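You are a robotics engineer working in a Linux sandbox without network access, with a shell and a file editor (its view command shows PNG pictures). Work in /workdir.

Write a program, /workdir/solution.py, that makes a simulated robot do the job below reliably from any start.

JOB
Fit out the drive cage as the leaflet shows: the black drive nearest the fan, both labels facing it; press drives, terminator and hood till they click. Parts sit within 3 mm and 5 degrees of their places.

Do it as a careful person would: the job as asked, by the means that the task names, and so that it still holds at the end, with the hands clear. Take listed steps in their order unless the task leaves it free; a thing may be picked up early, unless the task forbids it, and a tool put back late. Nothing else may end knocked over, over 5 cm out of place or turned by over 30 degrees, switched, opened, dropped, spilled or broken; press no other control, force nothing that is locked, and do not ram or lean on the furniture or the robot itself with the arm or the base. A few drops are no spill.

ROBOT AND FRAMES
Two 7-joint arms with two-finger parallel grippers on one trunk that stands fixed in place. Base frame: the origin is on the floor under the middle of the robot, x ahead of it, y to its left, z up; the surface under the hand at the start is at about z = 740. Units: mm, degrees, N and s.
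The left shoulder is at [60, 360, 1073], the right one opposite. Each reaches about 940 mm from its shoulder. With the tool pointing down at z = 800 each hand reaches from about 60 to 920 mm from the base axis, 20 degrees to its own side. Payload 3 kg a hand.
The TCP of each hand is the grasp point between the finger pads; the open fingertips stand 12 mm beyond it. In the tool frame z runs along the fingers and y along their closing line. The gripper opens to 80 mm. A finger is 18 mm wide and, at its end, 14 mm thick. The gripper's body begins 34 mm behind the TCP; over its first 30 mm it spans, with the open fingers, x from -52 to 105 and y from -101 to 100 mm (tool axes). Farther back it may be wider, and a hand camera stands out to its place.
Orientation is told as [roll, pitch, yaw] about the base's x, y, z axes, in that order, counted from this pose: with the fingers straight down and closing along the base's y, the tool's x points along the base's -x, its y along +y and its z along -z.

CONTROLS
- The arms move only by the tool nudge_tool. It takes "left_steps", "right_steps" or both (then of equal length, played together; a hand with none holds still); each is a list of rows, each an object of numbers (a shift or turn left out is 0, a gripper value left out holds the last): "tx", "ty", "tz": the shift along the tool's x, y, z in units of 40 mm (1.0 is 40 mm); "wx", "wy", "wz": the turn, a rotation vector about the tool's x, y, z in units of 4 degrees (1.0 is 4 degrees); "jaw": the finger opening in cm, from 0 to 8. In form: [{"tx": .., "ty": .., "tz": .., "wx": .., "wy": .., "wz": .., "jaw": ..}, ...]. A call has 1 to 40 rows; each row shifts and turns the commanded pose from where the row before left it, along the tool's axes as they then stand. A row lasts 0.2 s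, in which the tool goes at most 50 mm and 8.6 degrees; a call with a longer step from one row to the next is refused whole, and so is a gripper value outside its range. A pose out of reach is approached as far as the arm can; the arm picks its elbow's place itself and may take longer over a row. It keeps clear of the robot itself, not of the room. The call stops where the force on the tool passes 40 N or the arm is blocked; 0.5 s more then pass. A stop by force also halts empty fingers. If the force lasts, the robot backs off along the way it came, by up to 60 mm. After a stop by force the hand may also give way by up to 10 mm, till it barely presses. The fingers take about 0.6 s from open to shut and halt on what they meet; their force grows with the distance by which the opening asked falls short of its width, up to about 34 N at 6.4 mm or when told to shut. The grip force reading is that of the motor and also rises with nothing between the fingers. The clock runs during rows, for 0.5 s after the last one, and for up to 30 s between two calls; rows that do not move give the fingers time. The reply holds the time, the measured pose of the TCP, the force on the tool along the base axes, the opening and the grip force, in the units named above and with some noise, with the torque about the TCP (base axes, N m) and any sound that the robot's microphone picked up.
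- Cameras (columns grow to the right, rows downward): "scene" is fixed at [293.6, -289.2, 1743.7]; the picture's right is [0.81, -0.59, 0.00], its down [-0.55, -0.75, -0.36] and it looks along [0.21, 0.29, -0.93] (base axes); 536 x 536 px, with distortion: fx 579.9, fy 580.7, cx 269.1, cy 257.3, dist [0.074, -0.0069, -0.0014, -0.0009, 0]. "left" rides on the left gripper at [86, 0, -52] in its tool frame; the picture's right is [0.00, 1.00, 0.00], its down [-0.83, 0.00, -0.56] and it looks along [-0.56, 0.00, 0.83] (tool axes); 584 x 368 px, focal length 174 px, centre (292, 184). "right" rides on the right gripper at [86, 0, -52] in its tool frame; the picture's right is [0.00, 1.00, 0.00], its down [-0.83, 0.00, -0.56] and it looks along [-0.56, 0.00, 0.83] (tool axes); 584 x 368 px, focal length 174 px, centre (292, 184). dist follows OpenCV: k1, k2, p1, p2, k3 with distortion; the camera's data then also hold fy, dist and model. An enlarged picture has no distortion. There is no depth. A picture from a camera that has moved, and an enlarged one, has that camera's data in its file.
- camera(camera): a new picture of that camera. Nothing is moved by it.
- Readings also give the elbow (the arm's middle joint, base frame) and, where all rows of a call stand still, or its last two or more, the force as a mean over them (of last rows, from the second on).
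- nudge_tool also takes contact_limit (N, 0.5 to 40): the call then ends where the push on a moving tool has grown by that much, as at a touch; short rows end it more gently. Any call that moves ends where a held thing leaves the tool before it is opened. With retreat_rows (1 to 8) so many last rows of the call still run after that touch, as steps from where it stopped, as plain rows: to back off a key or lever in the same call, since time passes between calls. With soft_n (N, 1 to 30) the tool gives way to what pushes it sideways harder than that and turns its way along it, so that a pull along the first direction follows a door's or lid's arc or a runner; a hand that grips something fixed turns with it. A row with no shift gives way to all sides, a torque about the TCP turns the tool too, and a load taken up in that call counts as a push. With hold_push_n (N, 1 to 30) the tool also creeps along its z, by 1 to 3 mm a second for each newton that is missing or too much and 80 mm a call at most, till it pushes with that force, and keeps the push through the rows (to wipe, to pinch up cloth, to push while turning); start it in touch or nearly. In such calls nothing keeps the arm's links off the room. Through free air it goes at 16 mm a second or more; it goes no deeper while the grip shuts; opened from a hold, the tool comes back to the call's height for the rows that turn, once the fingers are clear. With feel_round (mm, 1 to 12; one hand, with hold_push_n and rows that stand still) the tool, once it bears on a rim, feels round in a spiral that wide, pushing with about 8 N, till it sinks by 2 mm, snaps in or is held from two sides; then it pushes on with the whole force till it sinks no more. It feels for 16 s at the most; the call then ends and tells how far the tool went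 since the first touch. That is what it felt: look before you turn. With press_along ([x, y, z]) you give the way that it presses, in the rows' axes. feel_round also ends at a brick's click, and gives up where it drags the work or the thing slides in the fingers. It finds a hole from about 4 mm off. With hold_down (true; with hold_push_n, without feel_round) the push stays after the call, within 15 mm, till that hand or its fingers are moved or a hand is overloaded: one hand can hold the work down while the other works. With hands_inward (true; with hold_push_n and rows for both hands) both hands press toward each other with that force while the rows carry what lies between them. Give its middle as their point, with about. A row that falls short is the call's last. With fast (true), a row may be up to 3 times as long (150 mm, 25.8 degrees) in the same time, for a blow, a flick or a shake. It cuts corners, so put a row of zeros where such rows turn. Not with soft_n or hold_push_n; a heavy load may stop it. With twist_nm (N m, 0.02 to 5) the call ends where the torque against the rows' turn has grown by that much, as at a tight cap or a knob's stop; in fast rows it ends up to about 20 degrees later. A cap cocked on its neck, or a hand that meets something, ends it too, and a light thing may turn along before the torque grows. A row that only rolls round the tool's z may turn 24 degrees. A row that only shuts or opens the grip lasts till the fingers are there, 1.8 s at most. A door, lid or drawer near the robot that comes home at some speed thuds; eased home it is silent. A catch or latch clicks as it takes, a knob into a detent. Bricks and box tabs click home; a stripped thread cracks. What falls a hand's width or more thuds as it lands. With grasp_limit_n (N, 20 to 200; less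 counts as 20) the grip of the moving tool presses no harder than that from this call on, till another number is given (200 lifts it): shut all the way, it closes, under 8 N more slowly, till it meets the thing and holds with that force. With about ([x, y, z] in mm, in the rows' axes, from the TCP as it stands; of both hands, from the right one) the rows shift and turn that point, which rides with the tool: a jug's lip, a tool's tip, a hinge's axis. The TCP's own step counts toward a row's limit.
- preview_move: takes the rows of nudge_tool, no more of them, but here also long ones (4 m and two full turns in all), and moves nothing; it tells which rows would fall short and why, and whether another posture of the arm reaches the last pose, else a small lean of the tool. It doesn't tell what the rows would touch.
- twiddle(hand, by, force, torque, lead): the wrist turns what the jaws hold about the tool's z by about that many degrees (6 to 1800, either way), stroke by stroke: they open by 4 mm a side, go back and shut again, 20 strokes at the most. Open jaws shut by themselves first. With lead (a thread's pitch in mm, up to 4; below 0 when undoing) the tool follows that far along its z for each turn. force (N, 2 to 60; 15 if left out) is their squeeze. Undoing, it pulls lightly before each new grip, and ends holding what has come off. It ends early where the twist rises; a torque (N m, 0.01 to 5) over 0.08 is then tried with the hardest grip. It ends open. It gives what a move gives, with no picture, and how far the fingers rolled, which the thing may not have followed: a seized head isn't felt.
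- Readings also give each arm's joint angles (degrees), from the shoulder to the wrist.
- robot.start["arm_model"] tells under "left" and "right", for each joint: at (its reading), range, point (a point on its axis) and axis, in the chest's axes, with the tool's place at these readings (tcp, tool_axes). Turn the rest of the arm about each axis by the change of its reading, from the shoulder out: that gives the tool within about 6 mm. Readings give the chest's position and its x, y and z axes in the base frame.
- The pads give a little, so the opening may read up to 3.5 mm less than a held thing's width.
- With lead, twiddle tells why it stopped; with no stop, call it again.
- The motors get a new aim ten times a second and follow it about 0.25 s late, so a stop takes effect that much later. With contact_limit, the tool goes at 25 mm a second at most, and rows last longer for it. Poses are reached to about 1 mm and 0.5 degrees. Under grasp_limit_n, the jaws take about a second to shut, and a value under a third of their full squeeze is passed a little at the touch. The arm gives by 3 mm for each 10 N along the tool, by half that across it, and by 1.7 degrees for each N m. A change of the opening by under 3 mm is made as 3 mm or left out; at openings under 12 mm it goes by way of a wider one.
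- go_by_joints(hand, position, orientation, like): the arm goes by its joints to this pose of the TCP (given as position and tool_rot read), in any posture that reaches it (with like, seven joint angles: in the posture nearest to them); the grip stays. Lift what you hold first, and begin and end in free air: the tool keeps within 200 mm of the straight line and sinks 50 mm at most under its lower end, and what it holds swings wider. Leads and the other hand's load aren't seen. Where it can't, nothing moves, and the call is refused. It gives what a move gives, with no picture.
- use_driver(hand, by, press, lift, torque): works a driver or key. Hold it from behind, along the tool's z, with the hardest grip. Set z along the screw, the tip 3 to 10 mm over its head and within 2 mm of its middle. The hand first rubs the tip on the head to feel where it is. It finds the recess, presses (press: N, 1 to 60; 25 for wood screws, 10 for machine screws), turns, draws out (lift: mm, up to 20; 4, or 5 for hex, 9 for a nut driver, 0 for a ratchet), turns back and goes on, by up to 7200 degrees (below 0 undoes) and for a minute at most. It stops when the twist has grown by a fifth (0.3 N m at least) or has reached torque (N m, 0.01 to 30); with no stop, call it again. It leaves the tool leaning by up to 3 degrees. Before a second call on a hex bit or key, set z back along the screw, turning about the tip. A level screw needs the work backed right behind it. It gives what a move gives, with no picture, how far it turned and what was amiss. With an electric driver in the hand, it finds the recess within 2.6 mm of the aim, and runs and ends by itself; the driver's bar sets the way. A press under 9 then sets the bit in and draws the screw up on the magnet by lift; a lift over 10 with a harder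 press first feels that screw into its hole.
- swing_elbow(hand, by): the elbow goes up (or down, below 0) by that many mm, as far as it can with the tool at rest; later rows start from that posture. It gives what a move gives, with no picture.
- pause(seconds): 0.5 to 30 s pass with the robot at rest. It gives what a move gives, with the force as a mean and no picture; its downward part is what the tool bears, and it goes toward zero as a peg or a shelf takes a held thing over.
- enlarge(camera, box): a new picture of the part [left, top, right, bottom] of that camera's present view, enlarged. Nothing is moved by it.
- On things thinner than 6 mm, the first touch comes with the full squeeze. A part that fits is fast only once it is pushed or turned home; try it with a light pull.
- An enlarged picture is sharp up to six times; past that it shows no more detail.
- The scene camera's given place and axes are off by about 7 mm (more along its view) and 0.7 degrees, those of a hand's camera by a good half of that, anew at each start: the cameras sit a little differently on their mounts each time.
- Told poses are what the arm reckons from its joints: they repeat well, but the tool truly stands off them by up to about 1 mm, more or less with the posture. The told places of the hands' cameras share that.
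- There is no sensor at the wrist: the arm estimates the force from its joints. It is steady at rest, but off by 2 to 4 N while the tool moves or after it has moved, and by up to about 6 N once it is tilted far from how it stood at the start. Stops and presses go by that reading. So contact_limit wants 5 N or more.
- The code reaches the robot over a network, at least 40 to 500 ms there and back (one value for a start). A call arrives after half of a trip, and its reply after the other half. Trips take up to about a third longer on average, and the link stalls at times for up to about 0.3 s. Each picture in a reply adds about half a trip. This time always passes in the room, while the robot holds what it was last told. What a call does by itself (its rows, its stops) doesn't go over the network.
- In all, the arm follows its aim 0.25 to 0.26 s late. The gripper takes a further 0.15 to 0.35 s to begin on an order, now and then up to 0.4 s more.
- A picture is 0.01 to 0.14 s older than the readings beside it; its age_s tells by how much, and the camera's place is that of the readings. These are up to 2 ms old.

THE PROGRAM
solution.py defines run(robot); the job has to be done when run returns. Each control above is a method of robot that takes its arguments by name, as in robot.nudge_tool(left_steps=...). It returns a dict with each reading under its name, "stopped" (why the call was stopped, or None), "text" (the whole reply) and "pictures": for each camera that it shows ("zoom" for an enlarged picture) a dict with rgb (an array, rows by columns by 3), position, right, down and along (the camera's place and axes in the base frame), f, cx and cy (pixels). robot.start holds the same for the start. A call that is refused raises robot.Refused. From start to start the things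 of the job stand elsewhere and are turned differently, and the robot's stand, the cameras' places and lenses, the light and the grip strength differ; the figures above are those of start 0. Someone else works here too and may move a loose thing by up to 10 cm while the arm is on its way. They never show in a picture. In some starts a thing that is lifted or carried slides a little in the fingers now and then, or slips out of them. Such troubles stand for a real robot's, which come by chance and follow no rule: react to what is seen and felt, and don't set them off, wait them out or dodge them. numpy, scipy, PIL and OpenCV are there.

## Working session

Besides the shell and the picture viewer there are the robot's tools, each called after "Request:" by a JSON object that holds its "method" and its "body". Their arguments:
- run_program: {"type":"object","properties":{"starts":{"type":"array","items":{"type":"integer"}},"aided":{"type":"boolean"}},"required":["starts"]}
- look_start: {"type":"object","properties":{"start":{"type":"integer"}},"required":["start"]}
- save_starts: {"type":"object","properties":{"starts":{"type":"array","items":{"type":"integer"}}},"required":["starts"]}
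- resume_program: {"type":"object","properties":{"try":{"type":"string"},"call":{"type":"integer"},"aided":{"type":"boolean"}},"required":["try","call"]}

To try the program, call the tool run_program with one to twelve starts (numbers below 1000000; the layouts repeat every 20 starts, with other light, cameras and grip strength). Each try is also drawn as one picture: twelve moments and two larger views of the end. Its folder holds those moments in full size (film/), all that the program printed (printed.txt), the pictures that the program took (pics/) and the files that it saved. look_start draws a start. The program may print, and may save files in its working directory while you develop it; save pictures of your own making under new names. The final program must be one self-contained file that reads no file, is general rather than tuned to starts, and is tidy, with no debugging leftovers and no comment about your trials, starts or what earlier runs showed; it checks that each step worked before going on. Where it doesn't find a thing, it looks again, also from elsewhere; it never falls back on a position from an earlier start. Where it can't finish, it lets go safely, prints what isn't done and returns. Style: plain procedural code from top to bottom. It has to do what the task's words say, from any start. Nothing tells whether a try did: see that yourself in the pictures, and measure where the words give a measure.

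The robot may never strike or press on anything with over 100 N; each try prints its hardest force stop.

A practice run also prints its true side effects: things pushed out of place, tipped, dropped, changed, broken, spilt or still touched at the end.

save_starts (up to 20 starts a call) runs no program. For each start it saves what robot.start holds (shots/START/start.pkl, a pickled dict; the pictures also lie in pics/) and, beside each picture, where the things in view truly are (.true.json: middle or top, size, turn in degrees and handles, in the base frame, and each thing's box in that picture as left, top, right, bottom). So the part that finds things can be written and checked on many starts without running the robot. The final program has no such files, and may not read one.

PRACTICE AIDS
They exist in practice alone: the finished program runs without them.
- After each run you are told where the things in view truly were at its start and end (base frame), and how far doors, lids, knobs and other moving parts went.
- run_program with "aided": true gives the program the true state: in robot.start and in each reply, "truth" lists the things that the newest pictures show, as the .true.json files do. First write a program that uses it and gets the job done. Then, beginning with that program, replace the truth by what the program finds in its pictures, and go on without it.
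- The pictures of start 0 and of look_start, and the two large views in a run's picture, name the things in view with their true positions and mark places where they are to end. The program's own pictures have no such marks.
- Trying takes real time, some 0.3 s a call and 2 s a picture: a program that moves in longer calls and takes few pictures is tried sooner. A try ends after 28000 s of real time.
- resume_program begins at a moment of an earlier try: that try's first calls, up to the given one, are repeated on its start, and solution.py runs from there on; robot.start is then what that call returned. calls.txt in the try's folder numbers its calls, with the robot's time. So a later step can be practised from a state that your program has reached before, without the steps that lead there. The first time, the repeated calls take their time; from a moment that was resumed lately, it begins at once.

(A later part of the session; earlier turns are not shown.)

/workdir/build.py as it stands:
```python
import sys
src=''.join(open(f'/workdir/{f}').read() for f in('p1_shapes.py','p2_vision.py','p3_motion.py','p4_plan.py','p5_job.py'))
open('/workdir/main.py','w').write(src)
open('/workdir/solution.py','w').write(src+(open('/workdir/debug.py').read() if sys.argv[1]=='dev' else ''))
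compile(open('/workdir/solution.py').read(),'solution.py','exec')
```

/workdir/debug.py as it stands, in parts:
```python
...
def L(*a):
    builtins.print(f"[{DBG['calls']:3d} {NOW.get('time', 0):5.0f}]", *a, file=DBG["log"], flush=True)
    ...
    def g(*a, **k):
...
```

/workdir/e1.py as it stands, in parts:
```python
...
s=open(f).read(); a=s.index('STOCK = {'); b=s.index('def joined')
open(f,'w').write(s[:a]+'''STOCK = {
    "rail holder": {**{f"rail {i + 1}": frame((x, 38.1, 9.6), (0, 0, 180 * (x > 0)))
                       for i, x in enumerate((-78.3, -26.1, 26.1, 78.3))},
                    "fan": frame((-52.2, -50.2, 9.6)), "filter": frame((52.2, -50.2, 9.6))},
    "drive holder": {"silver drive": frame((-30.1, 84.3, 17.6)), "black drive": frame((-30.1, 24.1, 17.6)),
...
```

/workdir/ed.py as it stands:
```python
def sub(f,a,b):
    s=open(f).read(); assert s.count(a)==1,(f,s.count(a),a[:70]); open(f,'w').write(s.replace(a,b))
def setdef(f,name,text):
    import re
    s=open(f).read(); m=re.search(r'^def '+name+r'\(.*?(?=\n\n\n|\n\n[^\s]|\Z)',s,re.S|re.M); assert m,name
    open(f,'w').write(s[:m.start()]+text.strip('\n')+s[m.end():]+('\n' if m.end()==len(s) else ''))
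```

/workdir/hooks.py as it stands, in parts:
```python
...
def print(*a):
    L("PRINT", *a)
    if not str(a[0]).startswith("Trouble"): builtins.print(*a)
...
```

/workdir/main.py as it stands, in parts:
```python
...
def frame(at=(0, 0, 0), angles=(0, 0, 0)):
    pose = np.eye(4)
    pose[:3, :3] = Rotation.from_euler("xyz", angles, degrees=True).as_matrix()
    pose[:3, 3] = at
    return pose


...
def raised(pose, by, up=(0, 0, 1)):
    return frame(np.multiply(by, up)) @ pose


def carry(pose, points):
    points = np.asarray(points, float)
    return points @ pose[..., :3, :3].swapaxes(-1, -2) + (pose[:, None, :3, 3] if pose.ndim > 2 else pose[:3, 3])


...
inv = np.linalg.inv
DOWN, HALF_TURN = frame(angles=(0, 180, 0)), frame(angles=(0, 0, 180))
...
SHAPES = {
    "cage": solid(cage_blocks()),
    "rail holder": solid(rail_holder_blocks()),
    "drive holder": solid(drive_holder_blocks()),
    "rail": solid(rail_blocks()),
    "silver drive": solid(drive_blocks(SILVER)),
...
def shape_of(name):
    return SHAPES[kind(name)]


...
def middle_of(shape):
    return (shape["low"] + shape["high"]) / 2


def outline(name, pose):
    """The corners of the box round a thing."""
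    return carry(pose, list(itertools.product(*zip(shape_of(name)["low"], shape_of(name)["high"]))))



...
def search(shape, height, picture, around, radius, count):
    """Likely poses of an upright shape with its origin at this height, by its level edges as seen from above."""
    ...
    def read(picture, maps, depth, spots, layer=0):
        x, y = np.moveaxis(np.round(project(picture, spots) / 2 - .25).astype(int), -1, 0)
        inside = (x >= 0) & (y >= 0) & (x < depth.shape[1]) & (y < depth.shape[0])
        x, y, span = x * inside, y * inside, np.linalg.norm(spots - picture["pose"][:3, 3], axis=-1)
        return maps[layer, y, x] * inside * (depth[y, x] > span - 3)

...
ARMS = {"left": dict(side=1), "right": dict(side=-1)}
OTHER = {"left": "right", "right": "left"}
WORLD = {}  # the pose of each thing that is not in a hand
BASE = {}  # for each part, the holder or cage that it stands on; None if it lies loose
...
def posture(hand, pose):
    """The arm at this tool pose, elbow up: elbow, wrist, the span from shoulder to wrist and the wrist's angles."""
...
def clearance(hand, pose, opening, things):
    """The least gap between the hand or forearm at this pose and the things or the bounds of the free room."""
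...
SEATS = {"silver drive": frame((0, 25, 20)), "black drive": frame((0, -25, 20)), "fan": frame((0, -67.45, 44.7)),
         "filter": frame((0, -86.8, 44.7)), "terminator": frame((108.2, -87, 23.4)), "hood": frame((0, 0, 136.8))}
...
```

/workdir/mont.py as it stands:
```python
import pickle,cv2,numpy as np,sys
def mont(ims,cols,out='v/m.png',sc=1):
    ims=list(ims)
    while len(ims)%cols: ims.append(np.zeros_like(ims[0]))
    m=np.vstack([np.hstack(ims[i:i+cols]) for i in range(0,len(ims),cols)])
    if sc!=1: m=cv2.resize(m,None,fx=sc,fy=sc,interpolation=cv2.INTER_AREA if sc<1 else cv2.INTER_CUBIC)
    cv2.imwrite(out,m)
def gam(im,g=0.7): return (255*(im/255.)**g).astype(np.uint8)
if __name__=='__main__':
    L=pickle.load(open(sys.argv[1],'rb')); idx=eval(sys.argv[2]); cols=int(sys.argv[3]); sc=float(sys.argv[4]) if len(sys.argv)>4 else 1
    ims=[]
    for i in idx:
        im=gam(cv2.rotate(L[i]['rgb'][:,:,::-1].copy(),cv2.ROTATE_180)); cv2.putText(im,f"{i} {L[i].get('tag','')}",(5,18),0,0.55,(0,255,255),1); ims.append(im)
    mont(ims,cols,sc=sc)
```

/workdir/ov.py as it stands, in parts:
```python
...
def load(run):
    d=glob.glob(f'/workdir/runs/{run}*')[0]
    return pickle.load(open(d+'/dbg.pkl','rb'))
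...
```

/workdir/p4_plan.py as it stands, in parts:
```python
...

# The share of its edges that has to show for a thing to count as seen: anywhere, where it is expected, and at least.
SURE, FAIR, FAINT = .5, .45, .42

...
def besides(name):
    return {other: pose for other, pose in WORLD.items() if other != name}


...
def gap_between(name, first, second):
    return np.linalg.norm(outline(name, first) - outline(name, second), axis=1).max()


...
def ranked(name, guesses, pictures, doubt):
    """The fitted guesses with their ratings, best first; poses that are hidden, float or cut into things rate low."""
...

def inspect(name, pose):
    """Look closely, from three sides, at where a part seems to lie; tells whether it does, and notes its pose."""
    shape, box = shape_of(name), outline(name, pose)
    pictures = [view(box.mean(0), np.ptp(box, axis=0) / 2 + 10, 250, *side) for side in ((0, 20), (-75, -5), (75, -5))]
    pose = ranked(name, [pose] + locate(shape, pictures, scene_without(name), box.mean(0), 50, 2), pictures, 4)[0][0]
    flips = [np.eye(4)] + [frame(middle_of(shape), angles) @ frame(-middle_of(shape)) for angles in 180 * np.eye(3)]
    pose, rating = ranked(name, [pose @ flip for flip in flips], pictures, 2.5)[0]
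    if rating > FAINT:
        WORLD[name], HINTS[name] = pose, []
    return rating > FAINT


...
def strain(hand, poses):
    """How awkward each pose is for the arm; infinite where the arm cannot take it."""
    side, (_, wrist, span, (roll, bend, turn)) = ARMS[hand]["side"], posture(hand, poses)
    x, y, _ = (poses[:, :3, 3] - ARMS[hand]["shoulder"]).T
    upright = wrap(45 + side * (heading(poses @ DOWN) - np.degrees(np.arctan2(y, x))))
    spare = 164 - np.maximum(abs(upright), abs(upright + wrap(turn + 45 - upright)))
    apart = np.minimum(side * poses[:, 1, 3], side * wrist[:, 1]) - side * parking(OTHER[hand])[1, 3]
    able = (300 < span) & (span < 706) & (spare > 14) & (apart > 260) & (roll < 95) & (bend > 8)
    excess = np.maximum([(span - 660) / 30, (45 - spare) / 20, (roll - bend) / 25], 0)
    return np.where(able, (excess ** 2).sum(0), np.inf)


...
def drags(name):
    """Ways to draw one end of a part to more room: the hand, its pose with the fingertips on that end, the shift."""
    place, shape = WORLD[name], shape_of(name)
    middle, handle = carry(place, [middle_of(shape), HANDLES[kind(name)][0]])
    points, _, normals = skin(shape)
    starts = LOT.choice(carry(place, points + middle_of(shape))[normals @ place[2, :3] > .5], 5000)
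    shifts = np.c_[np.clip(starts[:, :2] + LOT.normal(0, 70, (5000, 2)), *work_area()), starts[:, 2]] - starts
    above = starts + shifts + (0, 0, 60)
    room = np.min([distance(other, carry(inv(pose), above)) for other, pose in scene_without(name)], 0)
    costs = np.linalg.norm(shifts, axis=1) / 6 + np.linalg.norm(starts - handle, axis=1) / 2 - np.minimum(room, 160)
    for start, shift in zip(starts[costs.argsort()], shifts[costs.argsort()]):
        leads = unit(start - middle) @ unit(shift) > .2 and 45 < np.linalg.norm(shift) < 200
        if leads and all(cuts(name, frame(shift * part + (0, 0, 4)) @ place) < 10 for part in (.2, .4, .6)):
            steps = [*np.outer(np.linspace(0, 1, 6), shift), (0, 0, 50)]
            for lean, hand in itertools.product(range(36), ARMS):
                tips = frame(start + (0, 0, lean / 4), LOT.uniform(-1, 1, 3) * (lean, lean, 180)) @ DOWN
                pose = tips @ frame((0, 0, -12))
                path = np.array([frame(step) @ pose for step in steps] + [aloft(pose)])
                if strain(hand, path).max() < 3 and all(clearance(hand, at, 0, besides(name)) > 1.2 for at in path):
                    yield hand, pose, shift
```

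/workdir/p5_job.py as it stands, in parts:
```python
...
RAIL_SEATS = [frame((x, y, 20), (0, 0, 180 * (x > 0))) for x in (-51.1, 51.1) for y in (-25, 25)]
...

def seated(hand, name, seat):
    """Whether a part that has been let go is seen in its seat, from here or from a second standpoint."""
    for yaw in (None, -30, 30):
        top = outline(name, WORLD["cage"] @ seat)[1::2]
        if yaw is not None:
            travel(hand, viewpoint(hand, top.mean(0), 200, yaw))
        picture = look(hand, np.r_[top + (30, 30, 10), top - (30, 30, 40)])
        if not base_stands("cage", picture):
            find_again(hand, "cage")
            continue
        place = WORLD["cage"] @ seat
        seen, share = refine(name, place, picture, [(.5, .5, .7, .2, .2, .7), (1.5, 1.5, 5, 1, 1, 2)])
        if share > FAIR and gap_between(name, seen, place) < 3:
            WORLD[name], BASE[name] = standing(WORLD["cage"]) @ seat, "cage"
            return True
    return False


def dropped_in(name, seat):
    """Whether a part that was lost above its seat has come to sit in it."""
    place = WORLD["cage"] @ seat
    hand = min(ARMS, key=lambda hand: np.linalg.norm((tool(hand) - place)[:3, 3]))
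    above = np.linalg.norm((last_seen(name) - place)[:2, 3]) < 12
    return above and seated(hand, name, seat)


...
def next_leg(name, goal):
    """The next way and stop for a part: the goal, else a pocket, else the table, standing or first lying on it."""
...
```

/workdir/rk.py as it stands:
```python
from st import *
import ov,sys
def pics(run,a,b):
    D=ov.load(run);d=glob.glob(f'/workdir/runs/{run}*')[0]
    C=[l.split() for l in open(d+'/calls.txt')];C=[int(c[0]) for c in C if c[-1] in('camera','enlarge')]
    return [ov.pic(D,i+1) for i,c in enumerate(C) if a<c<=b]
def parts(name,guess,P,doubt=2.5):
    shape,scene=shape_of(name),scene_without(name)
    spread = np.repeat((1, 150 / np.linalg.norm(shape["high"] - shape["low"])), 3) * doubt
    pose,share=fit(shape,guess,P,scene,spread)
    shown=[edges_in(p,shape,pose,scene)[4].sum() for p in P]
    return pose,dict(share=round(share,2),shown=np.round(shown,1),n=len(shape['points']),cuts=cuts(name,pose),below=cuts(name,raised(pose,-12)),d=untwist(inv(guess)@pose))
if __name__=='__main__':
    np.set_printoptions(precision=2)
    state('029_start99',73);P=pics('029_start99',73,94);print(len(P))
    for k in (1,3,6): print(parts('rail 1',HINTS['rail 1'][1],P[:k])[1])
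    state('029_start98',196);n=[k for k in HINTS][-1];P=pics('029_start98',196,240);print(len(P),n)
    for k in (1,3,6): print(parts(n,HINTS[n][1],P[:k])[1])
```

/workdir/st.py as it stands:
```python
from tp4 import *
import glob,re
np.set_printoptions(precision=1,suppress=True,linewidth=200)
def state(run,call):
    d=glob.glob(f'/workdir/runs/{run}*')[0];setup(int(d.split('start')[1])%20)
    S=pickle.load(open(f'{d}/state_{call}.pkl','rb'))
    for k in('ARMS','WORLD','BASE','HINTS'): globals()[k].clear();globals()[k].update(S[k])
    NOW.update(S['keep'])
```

View /workdir/runs/046_start168/film.png

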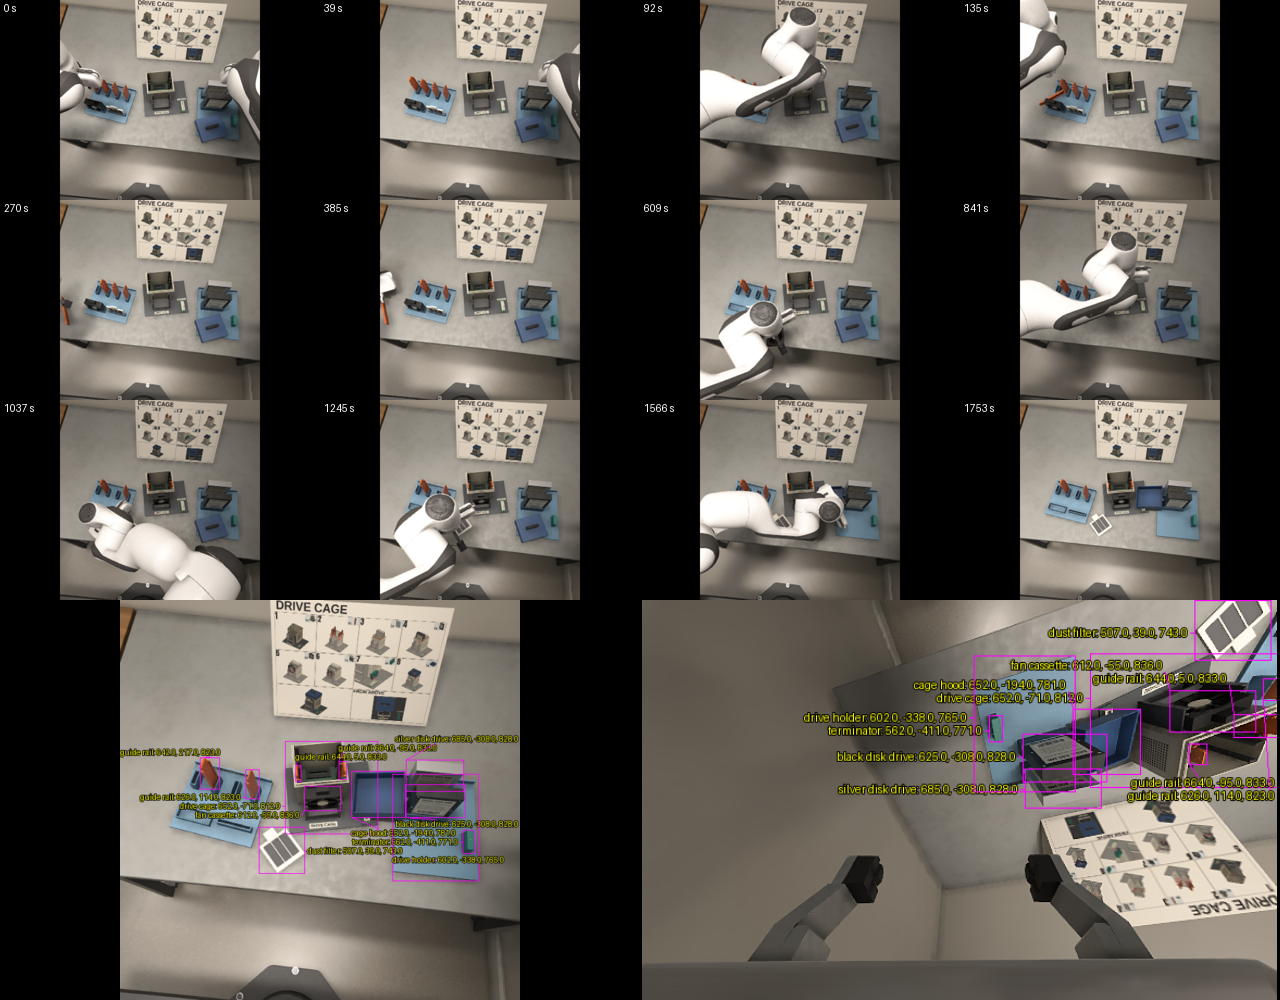

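```bash
cd /workdir && python3 - <<'EOF'
from ed import *
sub('p4_plan.py','''def inspect(name, pose):''','''def lookalikes(shape):
    """The half and quarter turns of a shape about the middle of its main body."""
    body = shape["points"][np.abs(shape["points"][:, 0]) > .9 * shape["high"][0]]
    middle = (body.min(0) + body.max(0)) / 2
    return [frame(middle, turn) @ frame(-middle) for turn in ((0, 0, 0), (0, 90, 0), (0, -90, 0), *180 * np.eye(3))]


def inspect(name, pose):''')
sub('p4_plan.py','''    flips = [np.eye(4)] + [frame(middle_of(shape), angles) @ frame(-middle_of(shape)) for angles in 180 * np.eye(3)]
    pose, rating = ranked(name, [pose @ flip for flip in flips], pictures, 2.5)[0]
''','''    pose, rating = ranked(name, [pose @ turn for turn in lookalikes(shape)], pictures, 2.5)[0]
''')
EOF
python3 build.py dev; cat > x_g.py <<'EOF'
from rk import *
import re,os
np.set_printoptions(precision=1)
for n in ('rail','silver drive','fan','filter','terminator','hood'): print(n,lookalikes(SHAPES[n])[3][:3,3]/2)
for d in sorted(glob.glob('runs/046*')):
    run=d[5:];L=open(d+'/log.txt').read().split('\n')
    for i,l in enumerate(L):
        m=re.match(r'\[ *(\d+) +\d+\]   seek -> err (\[.*?\]) tilt (\d+)/(\w+) at (\[.*?\]) zrow',l)
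        if not m: continue
        c=int(m[1]); name=[re.search(r'\] seek (.*)',x)[1] for x in L[:i] if re.search(r'\] seek (.*)',x)][-1]
        e=np.array(m[2][1:-1].split(),float)
        if np.linalg.norm(e)<4 or not os.path.exists(f'{d}/state_{c}.pkl'): continue
        state(run,c);P=pics(run,0,c)[-3:];shape=shape_of(name);pose=WORLD[name];true=outline(name,pose).mean(0)-e
        out=[]
        for f in lookalikes(shape):
            p,r=ranked(name,[pose@f],P,2.5)[0];out.append(f"{r:.2f}/{np.linalg.norm(outline(name,p).mean(0)-true):.0f}")
        print(run,c,name,m[2],m[3],m[4],out,flush=True)
EOF
OMP_NUM_THREADS=1 python3 x_g.py
```

```text
rail [ 0.  0. 73.]
silver drive [ 0.   0.  73.5]
fan [ 0.   0.  39.6]
filter [ 0.  0. 40.]
terminator [ 0.   0.  15.3]
hood [ 0.   0.  17.1]
046_start164 239 rail 3 [-0.5   2.31  3.35] 91 90 ['0.56/4', '-0.13/4', '-0.15/4', '0.48/4', '0.41/4', '0.48/3']
046_start167 442 fan [-2.84 -8.92 12.89] 7 97 ['0.58/16', '0.57/22', '0.70/1', '0.50/15', '0.50/15', '0.58/16']
046_start168 82 rail 1 [ 10.81 -13.29   0.87] 90 90 ['0.70/17', '-0.19/17', '-0.18/17', '0.55/18', '0.50/13', '0.59/17']
046_start168 114 rail 1 [-17.14  -7.88   0.65] 90 90 ['0.63/19', '0.01/19', '0.01/19', '0.51/20', '0.54/15', '0.61/19']
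046_start168 473 filter [-16.65 -13.95   0.27] 91 90 ['0.67/22', '0.48/15', '0.50/16', '0.80/1', '0.80/1', '0.67/22']
046_start168 507 filter [-16.77 -13.89   0.21] 91 90 ['0.69/22', '0.51/16', '0.49/14', '0.82/1', '0.82/1', '0.69/22']
046_start171 717 hood [ 0.18 -0.91 18.32] 0 180 ['0.51/19', '-0.00/8', '0.02/16', '0.47/1', '0.47/1', '0.51/19']
046_start171 741 hood [ 0.1  -1.08 17.78] 0 180 ['0.49/18', '0.00/9', '0.02/16', '0.44/1', '0.44/1', '0.49/18']
```

```bash
cd /workdir && python3 - <<'EOF'
from ed import *
sub('p4_plan.py','''                if strain(hand, path).max() < 3 and all(clearance(hand, at, 0, besides(name)) > 1.2 for at in path):
                    yield hand, pose, shift''','''                if (strain(hand, path).max() < 3 and clearance(hand, raised(pose, 10), 0, WORLD) > 1.2
                        and all(clearance(hand, at, 0, besides(name)) > 1.2 for at in path)):
                    yield hand, pose, shift''')
sub('p4_plan.py','''# The share of its edges that has to show for a thing to count as seen: anywhere, where it is expected, and at least.
SURE, FAIR, FAINT = .5, .45, .42''','''# The share of its edges that has to show for a thing to count as seen: where the cage's own edges could be taken
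# for it, anywhere else, where it is expected, and at the least.
PLAIN, SURE, FAIR, FAINT = .6, .5, .45, .42''')
sub('p5_job.py','def seated(hand, name, seat):','def seated(hand, name, seat, enough=FAIR):')
sub('p5_job.py','if share > FAIR and gap_between(name, seen, place) < 3:','if share > enough and gap_between(name, seen, place) < 3:')
sub('p5_job.py','return above and seated(hand, name, seat)','return above and seated(hand, name, seat, PLAIN)')
EOF
python3 build.py dev; cat > x_h.py <<'EOF'
from st import *
import os,sys,time
for run,name in (('033_start112','rail 4'),('033_start114','rail 3'),('033_start117','rail 3'),('033_start121','rail 3'),('033_start123','rail 4')):
    d=glob.glob(f'runs/{run}*')[0];L=open(d+'/log.txt').read().split('\n');cur=None
    for l in L:
        if '=====' in l: cur=l.split('= ')[-1]
        if cur==name and 'no way' in l: c=int(l[1:4]);break
    state(run,c)
    for h in ARMS: ARMS[h]['held']=None
    p=inv(WORLD['cage'])@WORLD[name];print(run,c,'ends',carry(p,[(-2,0,0),(-2,0,146)]).round().tolist(),'x',p[:3,0].round(2),'others',[k for k in WORLD if BASE.get(k)=='cage'])
    t=time.time();w,s=next_leg(name,('cage',RAIL_SEATS[0]));print('  ',w and (w['hand'],w['cost'],w['width']),time.time()-t,flush=True)
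EOF
OMP_NUM_THREADS=1 python3 x_h.py
```

```text
033_start112 179 ends [[-0.0, -0.0, 19.0], [-47.0, 35.0, 153.0]] x [ 0.9 -0.1  0.4] others ['rail 1', 'rail 2']
   ('right', np.float64(10.302089422028164), np.float64(4.0)) 8.333967208862305
033_start114 149 ends [[-6.0, -16.0, 20.0], [-41.0, 42.0, 150.0]] x [ 0.4 -0.8  0.5] others ['rail 1', 'rail 2']
   ('right', np.float64(11.27690401830454), np.float64(4.0)) 9.870232105255127
033_start117 145 ends [[43.0, -30.0, 15.0], [-46.0, -21.0, 130.0]] x [-0.8  0.1 -0.6] others ['rail 1', 'rail 2']
   None 39.363481760025024
033_start121 134 ends [[-23.0, -30.0, 20.0], [48.0, -20.0, 147.0]] x [-0.8 -0.4  0.5] others ['rail 1', 'rail 2']
   None 37.46977496147156
033_start123 223 ends [[15.0, 1.0, 19.0], [-50.0, 28.0, 146.0]] x [0.9 0.1 0.4] others ['rail 1', 'rail 2', 'rail 3']
   None 37.62700343132019
```

```bash
cd /workdir && cat > x_i.py <<'EOF'
from st import *
import ov
state('046_start169',302)
for z in (786,860,941,1000):
    p=frame((355,321,z),(0,48.8,-174.4))@DOWN
    w=posture('right',p)[1];print(z,w,np.hypot(w[0]-60,w[2]-1073),np.linalg.norm(w-ARMS['left']['shoulder']))
out=[]
for d in sorted(glob.glob('runs/04[456]*')):
    D=pickle.load(open(d+'/dbg.pkl','rb'))
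    for n,p in D['pics'].items():
        w=posture(p['hand'],p['tool'])[1];o=ARMS[OTHER[p['hand']]]['shoulder']
        out.append((np.linalg.norm(w-o),np.hypot(w[0]-60,w[2]-1073),*w,d[5:],n))
for k in (0,1):
    for o in sorted(out,key=lambda o:o[k])[:8]: print(np.array(o[:5]).round(),o[5:])
    print()
EOF
OMP_NUM_THREADS=1 python3 x_i.py
```

```text
786 [237.2 233.8 956.6] 212.00031817957762 246.64398036143984
860 [ 232.7  229.3 1025.1] 179.27551453575578 221.750542043673
941 [ 226.7  224.7 1098.6] 168.63326363882595 216.1170820868375
1000 [ 221.7  221.9 1151.7] 179.82395293729962 226.64215160708093
[ 214.  168.  227.  228. 1098.] ('046_start169', 83)
[ 216.  170.  227.  227. 1101.] ('046_start169', 76)
[ 216.  170.  228.  227. 1100.] ('046_start169', 77)
[ 216.  170.  228.  227. 1102.] ('046_start169', 82)
[ 310.  287.  346.  242. 1099.] ('046_start168', 42)
[335. 315. 358. 244. 972.] ('046_start168', 43)
[ 345.  253.  304. -125. 1138.] ('046_start169', 190)
[ 352.  262.  315. -126. 1011.] ('046_start169', 191)

[ 606.  127.  114. -233. 1188.] ('046_start167', 88)
[ 214.  168.  227.  228. 1098.] ('046_start169', 83)
[ 216.  170.  227.  227. 1101.] ('046_start169', 76)
[ 216.  170.  228.  227. 1100.] ('046_start169', 77)
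[ 216.  170.  228.  227. 1102.] ('046_start169', 82)
[ 512.  178.  189. -120. 1196.] ('046_start167', 87)
[ 345.  253.  304. -125. 1138.] ('046_start169', 190)
[ 722.  255.  305.  315. 1146.] ('046_start169', 81)
```

```bash
cd /workdir && python3 - <<'EOF'
from ed import *
sub('p4_plan.py','''    able = (300 < span) & (span < 706) & (spare > 14) & (apart > 260) & (roll < 95) & (bend > 8)''','''    nearest = np.minimum(span, np.linalg.norm(wrist - ARMS[OTHER[hand]]["shoulder"], axis=1))
    able = (nearest > 300) & (span < 706) & (spare > 14) & (apart > 260) & (roll < 95) & (bend > 8)''')
EOF
python3 build.py dev; (OMP_NUM_THREADS=1 python3 tp4.py "range(0,10)" > o1.txt &  OMP_NUM_THREADS=1 python3 tp4.py "range(10,20)" > o2.txt; wait); cat o1.txt o2.txt
cat > x_h.py <<'EOF'
from st import *
import os,sys,time
for run,name,c,seat in (('046_start169','fan',292,0),('046_start168','hood',548,0),('046_start164','fan',318,0),('046_start164','filter',444,0)):
    d=glob.glob(f'runs/{run}*')[0];c=min((int(f.split('_')[-1][:-4]) for f in glob.glob(d+'/state_*')),key=lambda x:abs(x-c)+100*(x<c-8))
    state(run,c);print(run,c,name,WORLD[name][:3,3],WORLD[name][2,:3])
    t=time.time();w,s=next_leg(name,('cage',SEATS[name]));print('  ',w and (w['hand'],w['cost'],w['width'],s[0]),time.time()-t,flush=True)
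    if not w: g=next(drags(name),None);print('   drag',g and (g[0],g[1][:3,3],g[2]),time.time()-t)
EOF
OMP_NUM_THREADS=1 python3 x_h.py
```

```text
 0 l 0.0 l 0.0 l 0.0 r 0.0 r 1.1 r 1.2 r 0.4 r 0.0 via('r', [52.0, -50.0]) 0.3 r 0.0  2 s
 1 l 0.0 l 1.0 l 1.6 r 2.3 r 0.5 r 0.0 l 0.0 l 0.0 r 0.0 r 0.0  1 s
 2 l 0.4 l 1.6 r 2.6 r 1.4 r 1.1 r 0.0 l 0.1 l 0.0 r 0.0 r 0.0  1 s
 3 l 0.3 l 0.0 l 0.0 l 0.8 r 1.7 r 2.8 l 1.7 l 2.8 via('r', [66.0, -50.0]) 5.2 r 0.0  1 s
 4 l 0.0 l 0.5 r 0.0 r 0.0 r 0.0 r 0.0 l 0.0 l 0.0 r 0.0 r 0.0  1 s
 5 l 2.6 l 3.7 r 4.6 r 2.7 r 1.6 r 0.0 r 3.6 r 0.4 r 1.8 r 0.0  1 s
 6 l 0.0 l 0.0 l 0.0 l 0.0 r 0.0 r 0.0 l 0.9 r 0.0 r 0.0 r 0.0  1 s
 7 l 0.0 l 0.0 l 0.0 l 0.0 r 0.0 r 0.0 l 0.0 l 0.0 r 0.0 r 0.0  1 s
 8 l 0.0 l 0.0 l 1.1 r 0.4 r 0.0 r 0.0 l 0.0 l 0.0 r 0.0 r 0.0  1 s
 9 l 0.5 l 1.0 l 0.0 l 0.0 r 0.0 r 0.0 l 0.0 l 0.0 r 0.0 r 0.0  1 s
10 l 0.0 l 0.0 l 0.0 l 0.0 r 1.5 r 0.4 l 0.0 l 0.0 r 0.0 r 0.2  1 s
11 l 0.7 l 0.0 l 0.0 r 0.0 r 0.0 r 0.0 r 0.5 r 0.0 r 0.1 r 0.0  1 s
12 l 0.7 l 1.8 r 5.0 r 2.7 r 0.1 r 0.1 via('r', [55.0, -75.0]) 0.3 r 1.9 r 0.9 r 0.0  1 s
13 l 0.0 l 0.0 l 0.0 l 0.0 r 2.0 r 2.2 l 0.0 l 0.0 via('r', [66.0, -50.0]) 1.0 r 0.0  2 s
14 l 0.2 l 0.0 r 0.5 r 0.0 r 0.0 r 0.0 l 0.0 l 0.0 r 0.0 r 0.0  1 s
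15 l 0.0 l 0.0 l 0.0 l 0.0 r 0.0 r 0.0 l 0.0 r 1.0 r 0.0 r 0.0  1 s
16 l 0.0 l 0.0 l 0.0 l 0.0 r 0.5 r 0.5 l 0.0 l 0.0 r 1.4 r 0.0  1 s
17 l 0.0 l 0.0 l 0.0 l 0.0 r 0.0 r 0.0 l 0.0 l 0.0 r 0.0 r 0.0  1 s
18 l 1.2 l 0.5 l 0.0 r 0.0 r 0.0 r 0.0 l 0.0 l 0.0 r 0.0 r 0.0  1 s
19 l 0.1 l 1.0 r 3.8 r 1.3 r 1.3 r 1.3 via('r', [55.0, -75.0]) 0.0 r 0.2 r 2.8 r 0.0  1 s
046_start169 293 fan [453.6 329.5 752.7] [-0. -1.  0.]
   ('left', np.float64(11.996081578789168), np.float64(29.8), None) 186.56297993659973
046_start168 566 hood [ 649.3 -186.4  807.5] [-0.3 -0.  -1. ]
   None 19.79475426673889
   drag ('right', array([ 623.4, -173.5,  783.8]), array([-111.4,    0.8,    0. ])) 20.26228666305542
046_start164 327 fan [563.1 -30.4 751.4] [-0.  -1.   0.3]
   None 20.89293098449707
   drag ('left', array([524.3,   3. , 797.8]), array([-80.4, -35.4,   0. ])) 21.198944091796875
046_start164 443 filter [523.9  79.6 768.3] [-0.4 -0.9 -0. ]
   None 42.28408098220825
   drag ('right', array([526.5, 170.4, 789.7]), array([  5.9, 159. ,   0. ])) 42.384560108184814
```

```bash
cd /workdir && rm -f DROPS ONLY RESUME && python3 build.py final && awk 'length>120' solution.py | wc -l && wc -l solution.py && grep -n "DBG\|truth\|open(\|pickle" solution.py; python3 -m pyflakes solution.py 2>&1 | head; mkdir -p bak_c11b && cp p[1-5]_*.py solution.py bak_c11b/
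```

```text
0
1653 solution.py
python3.13: No module named pyflakes
```

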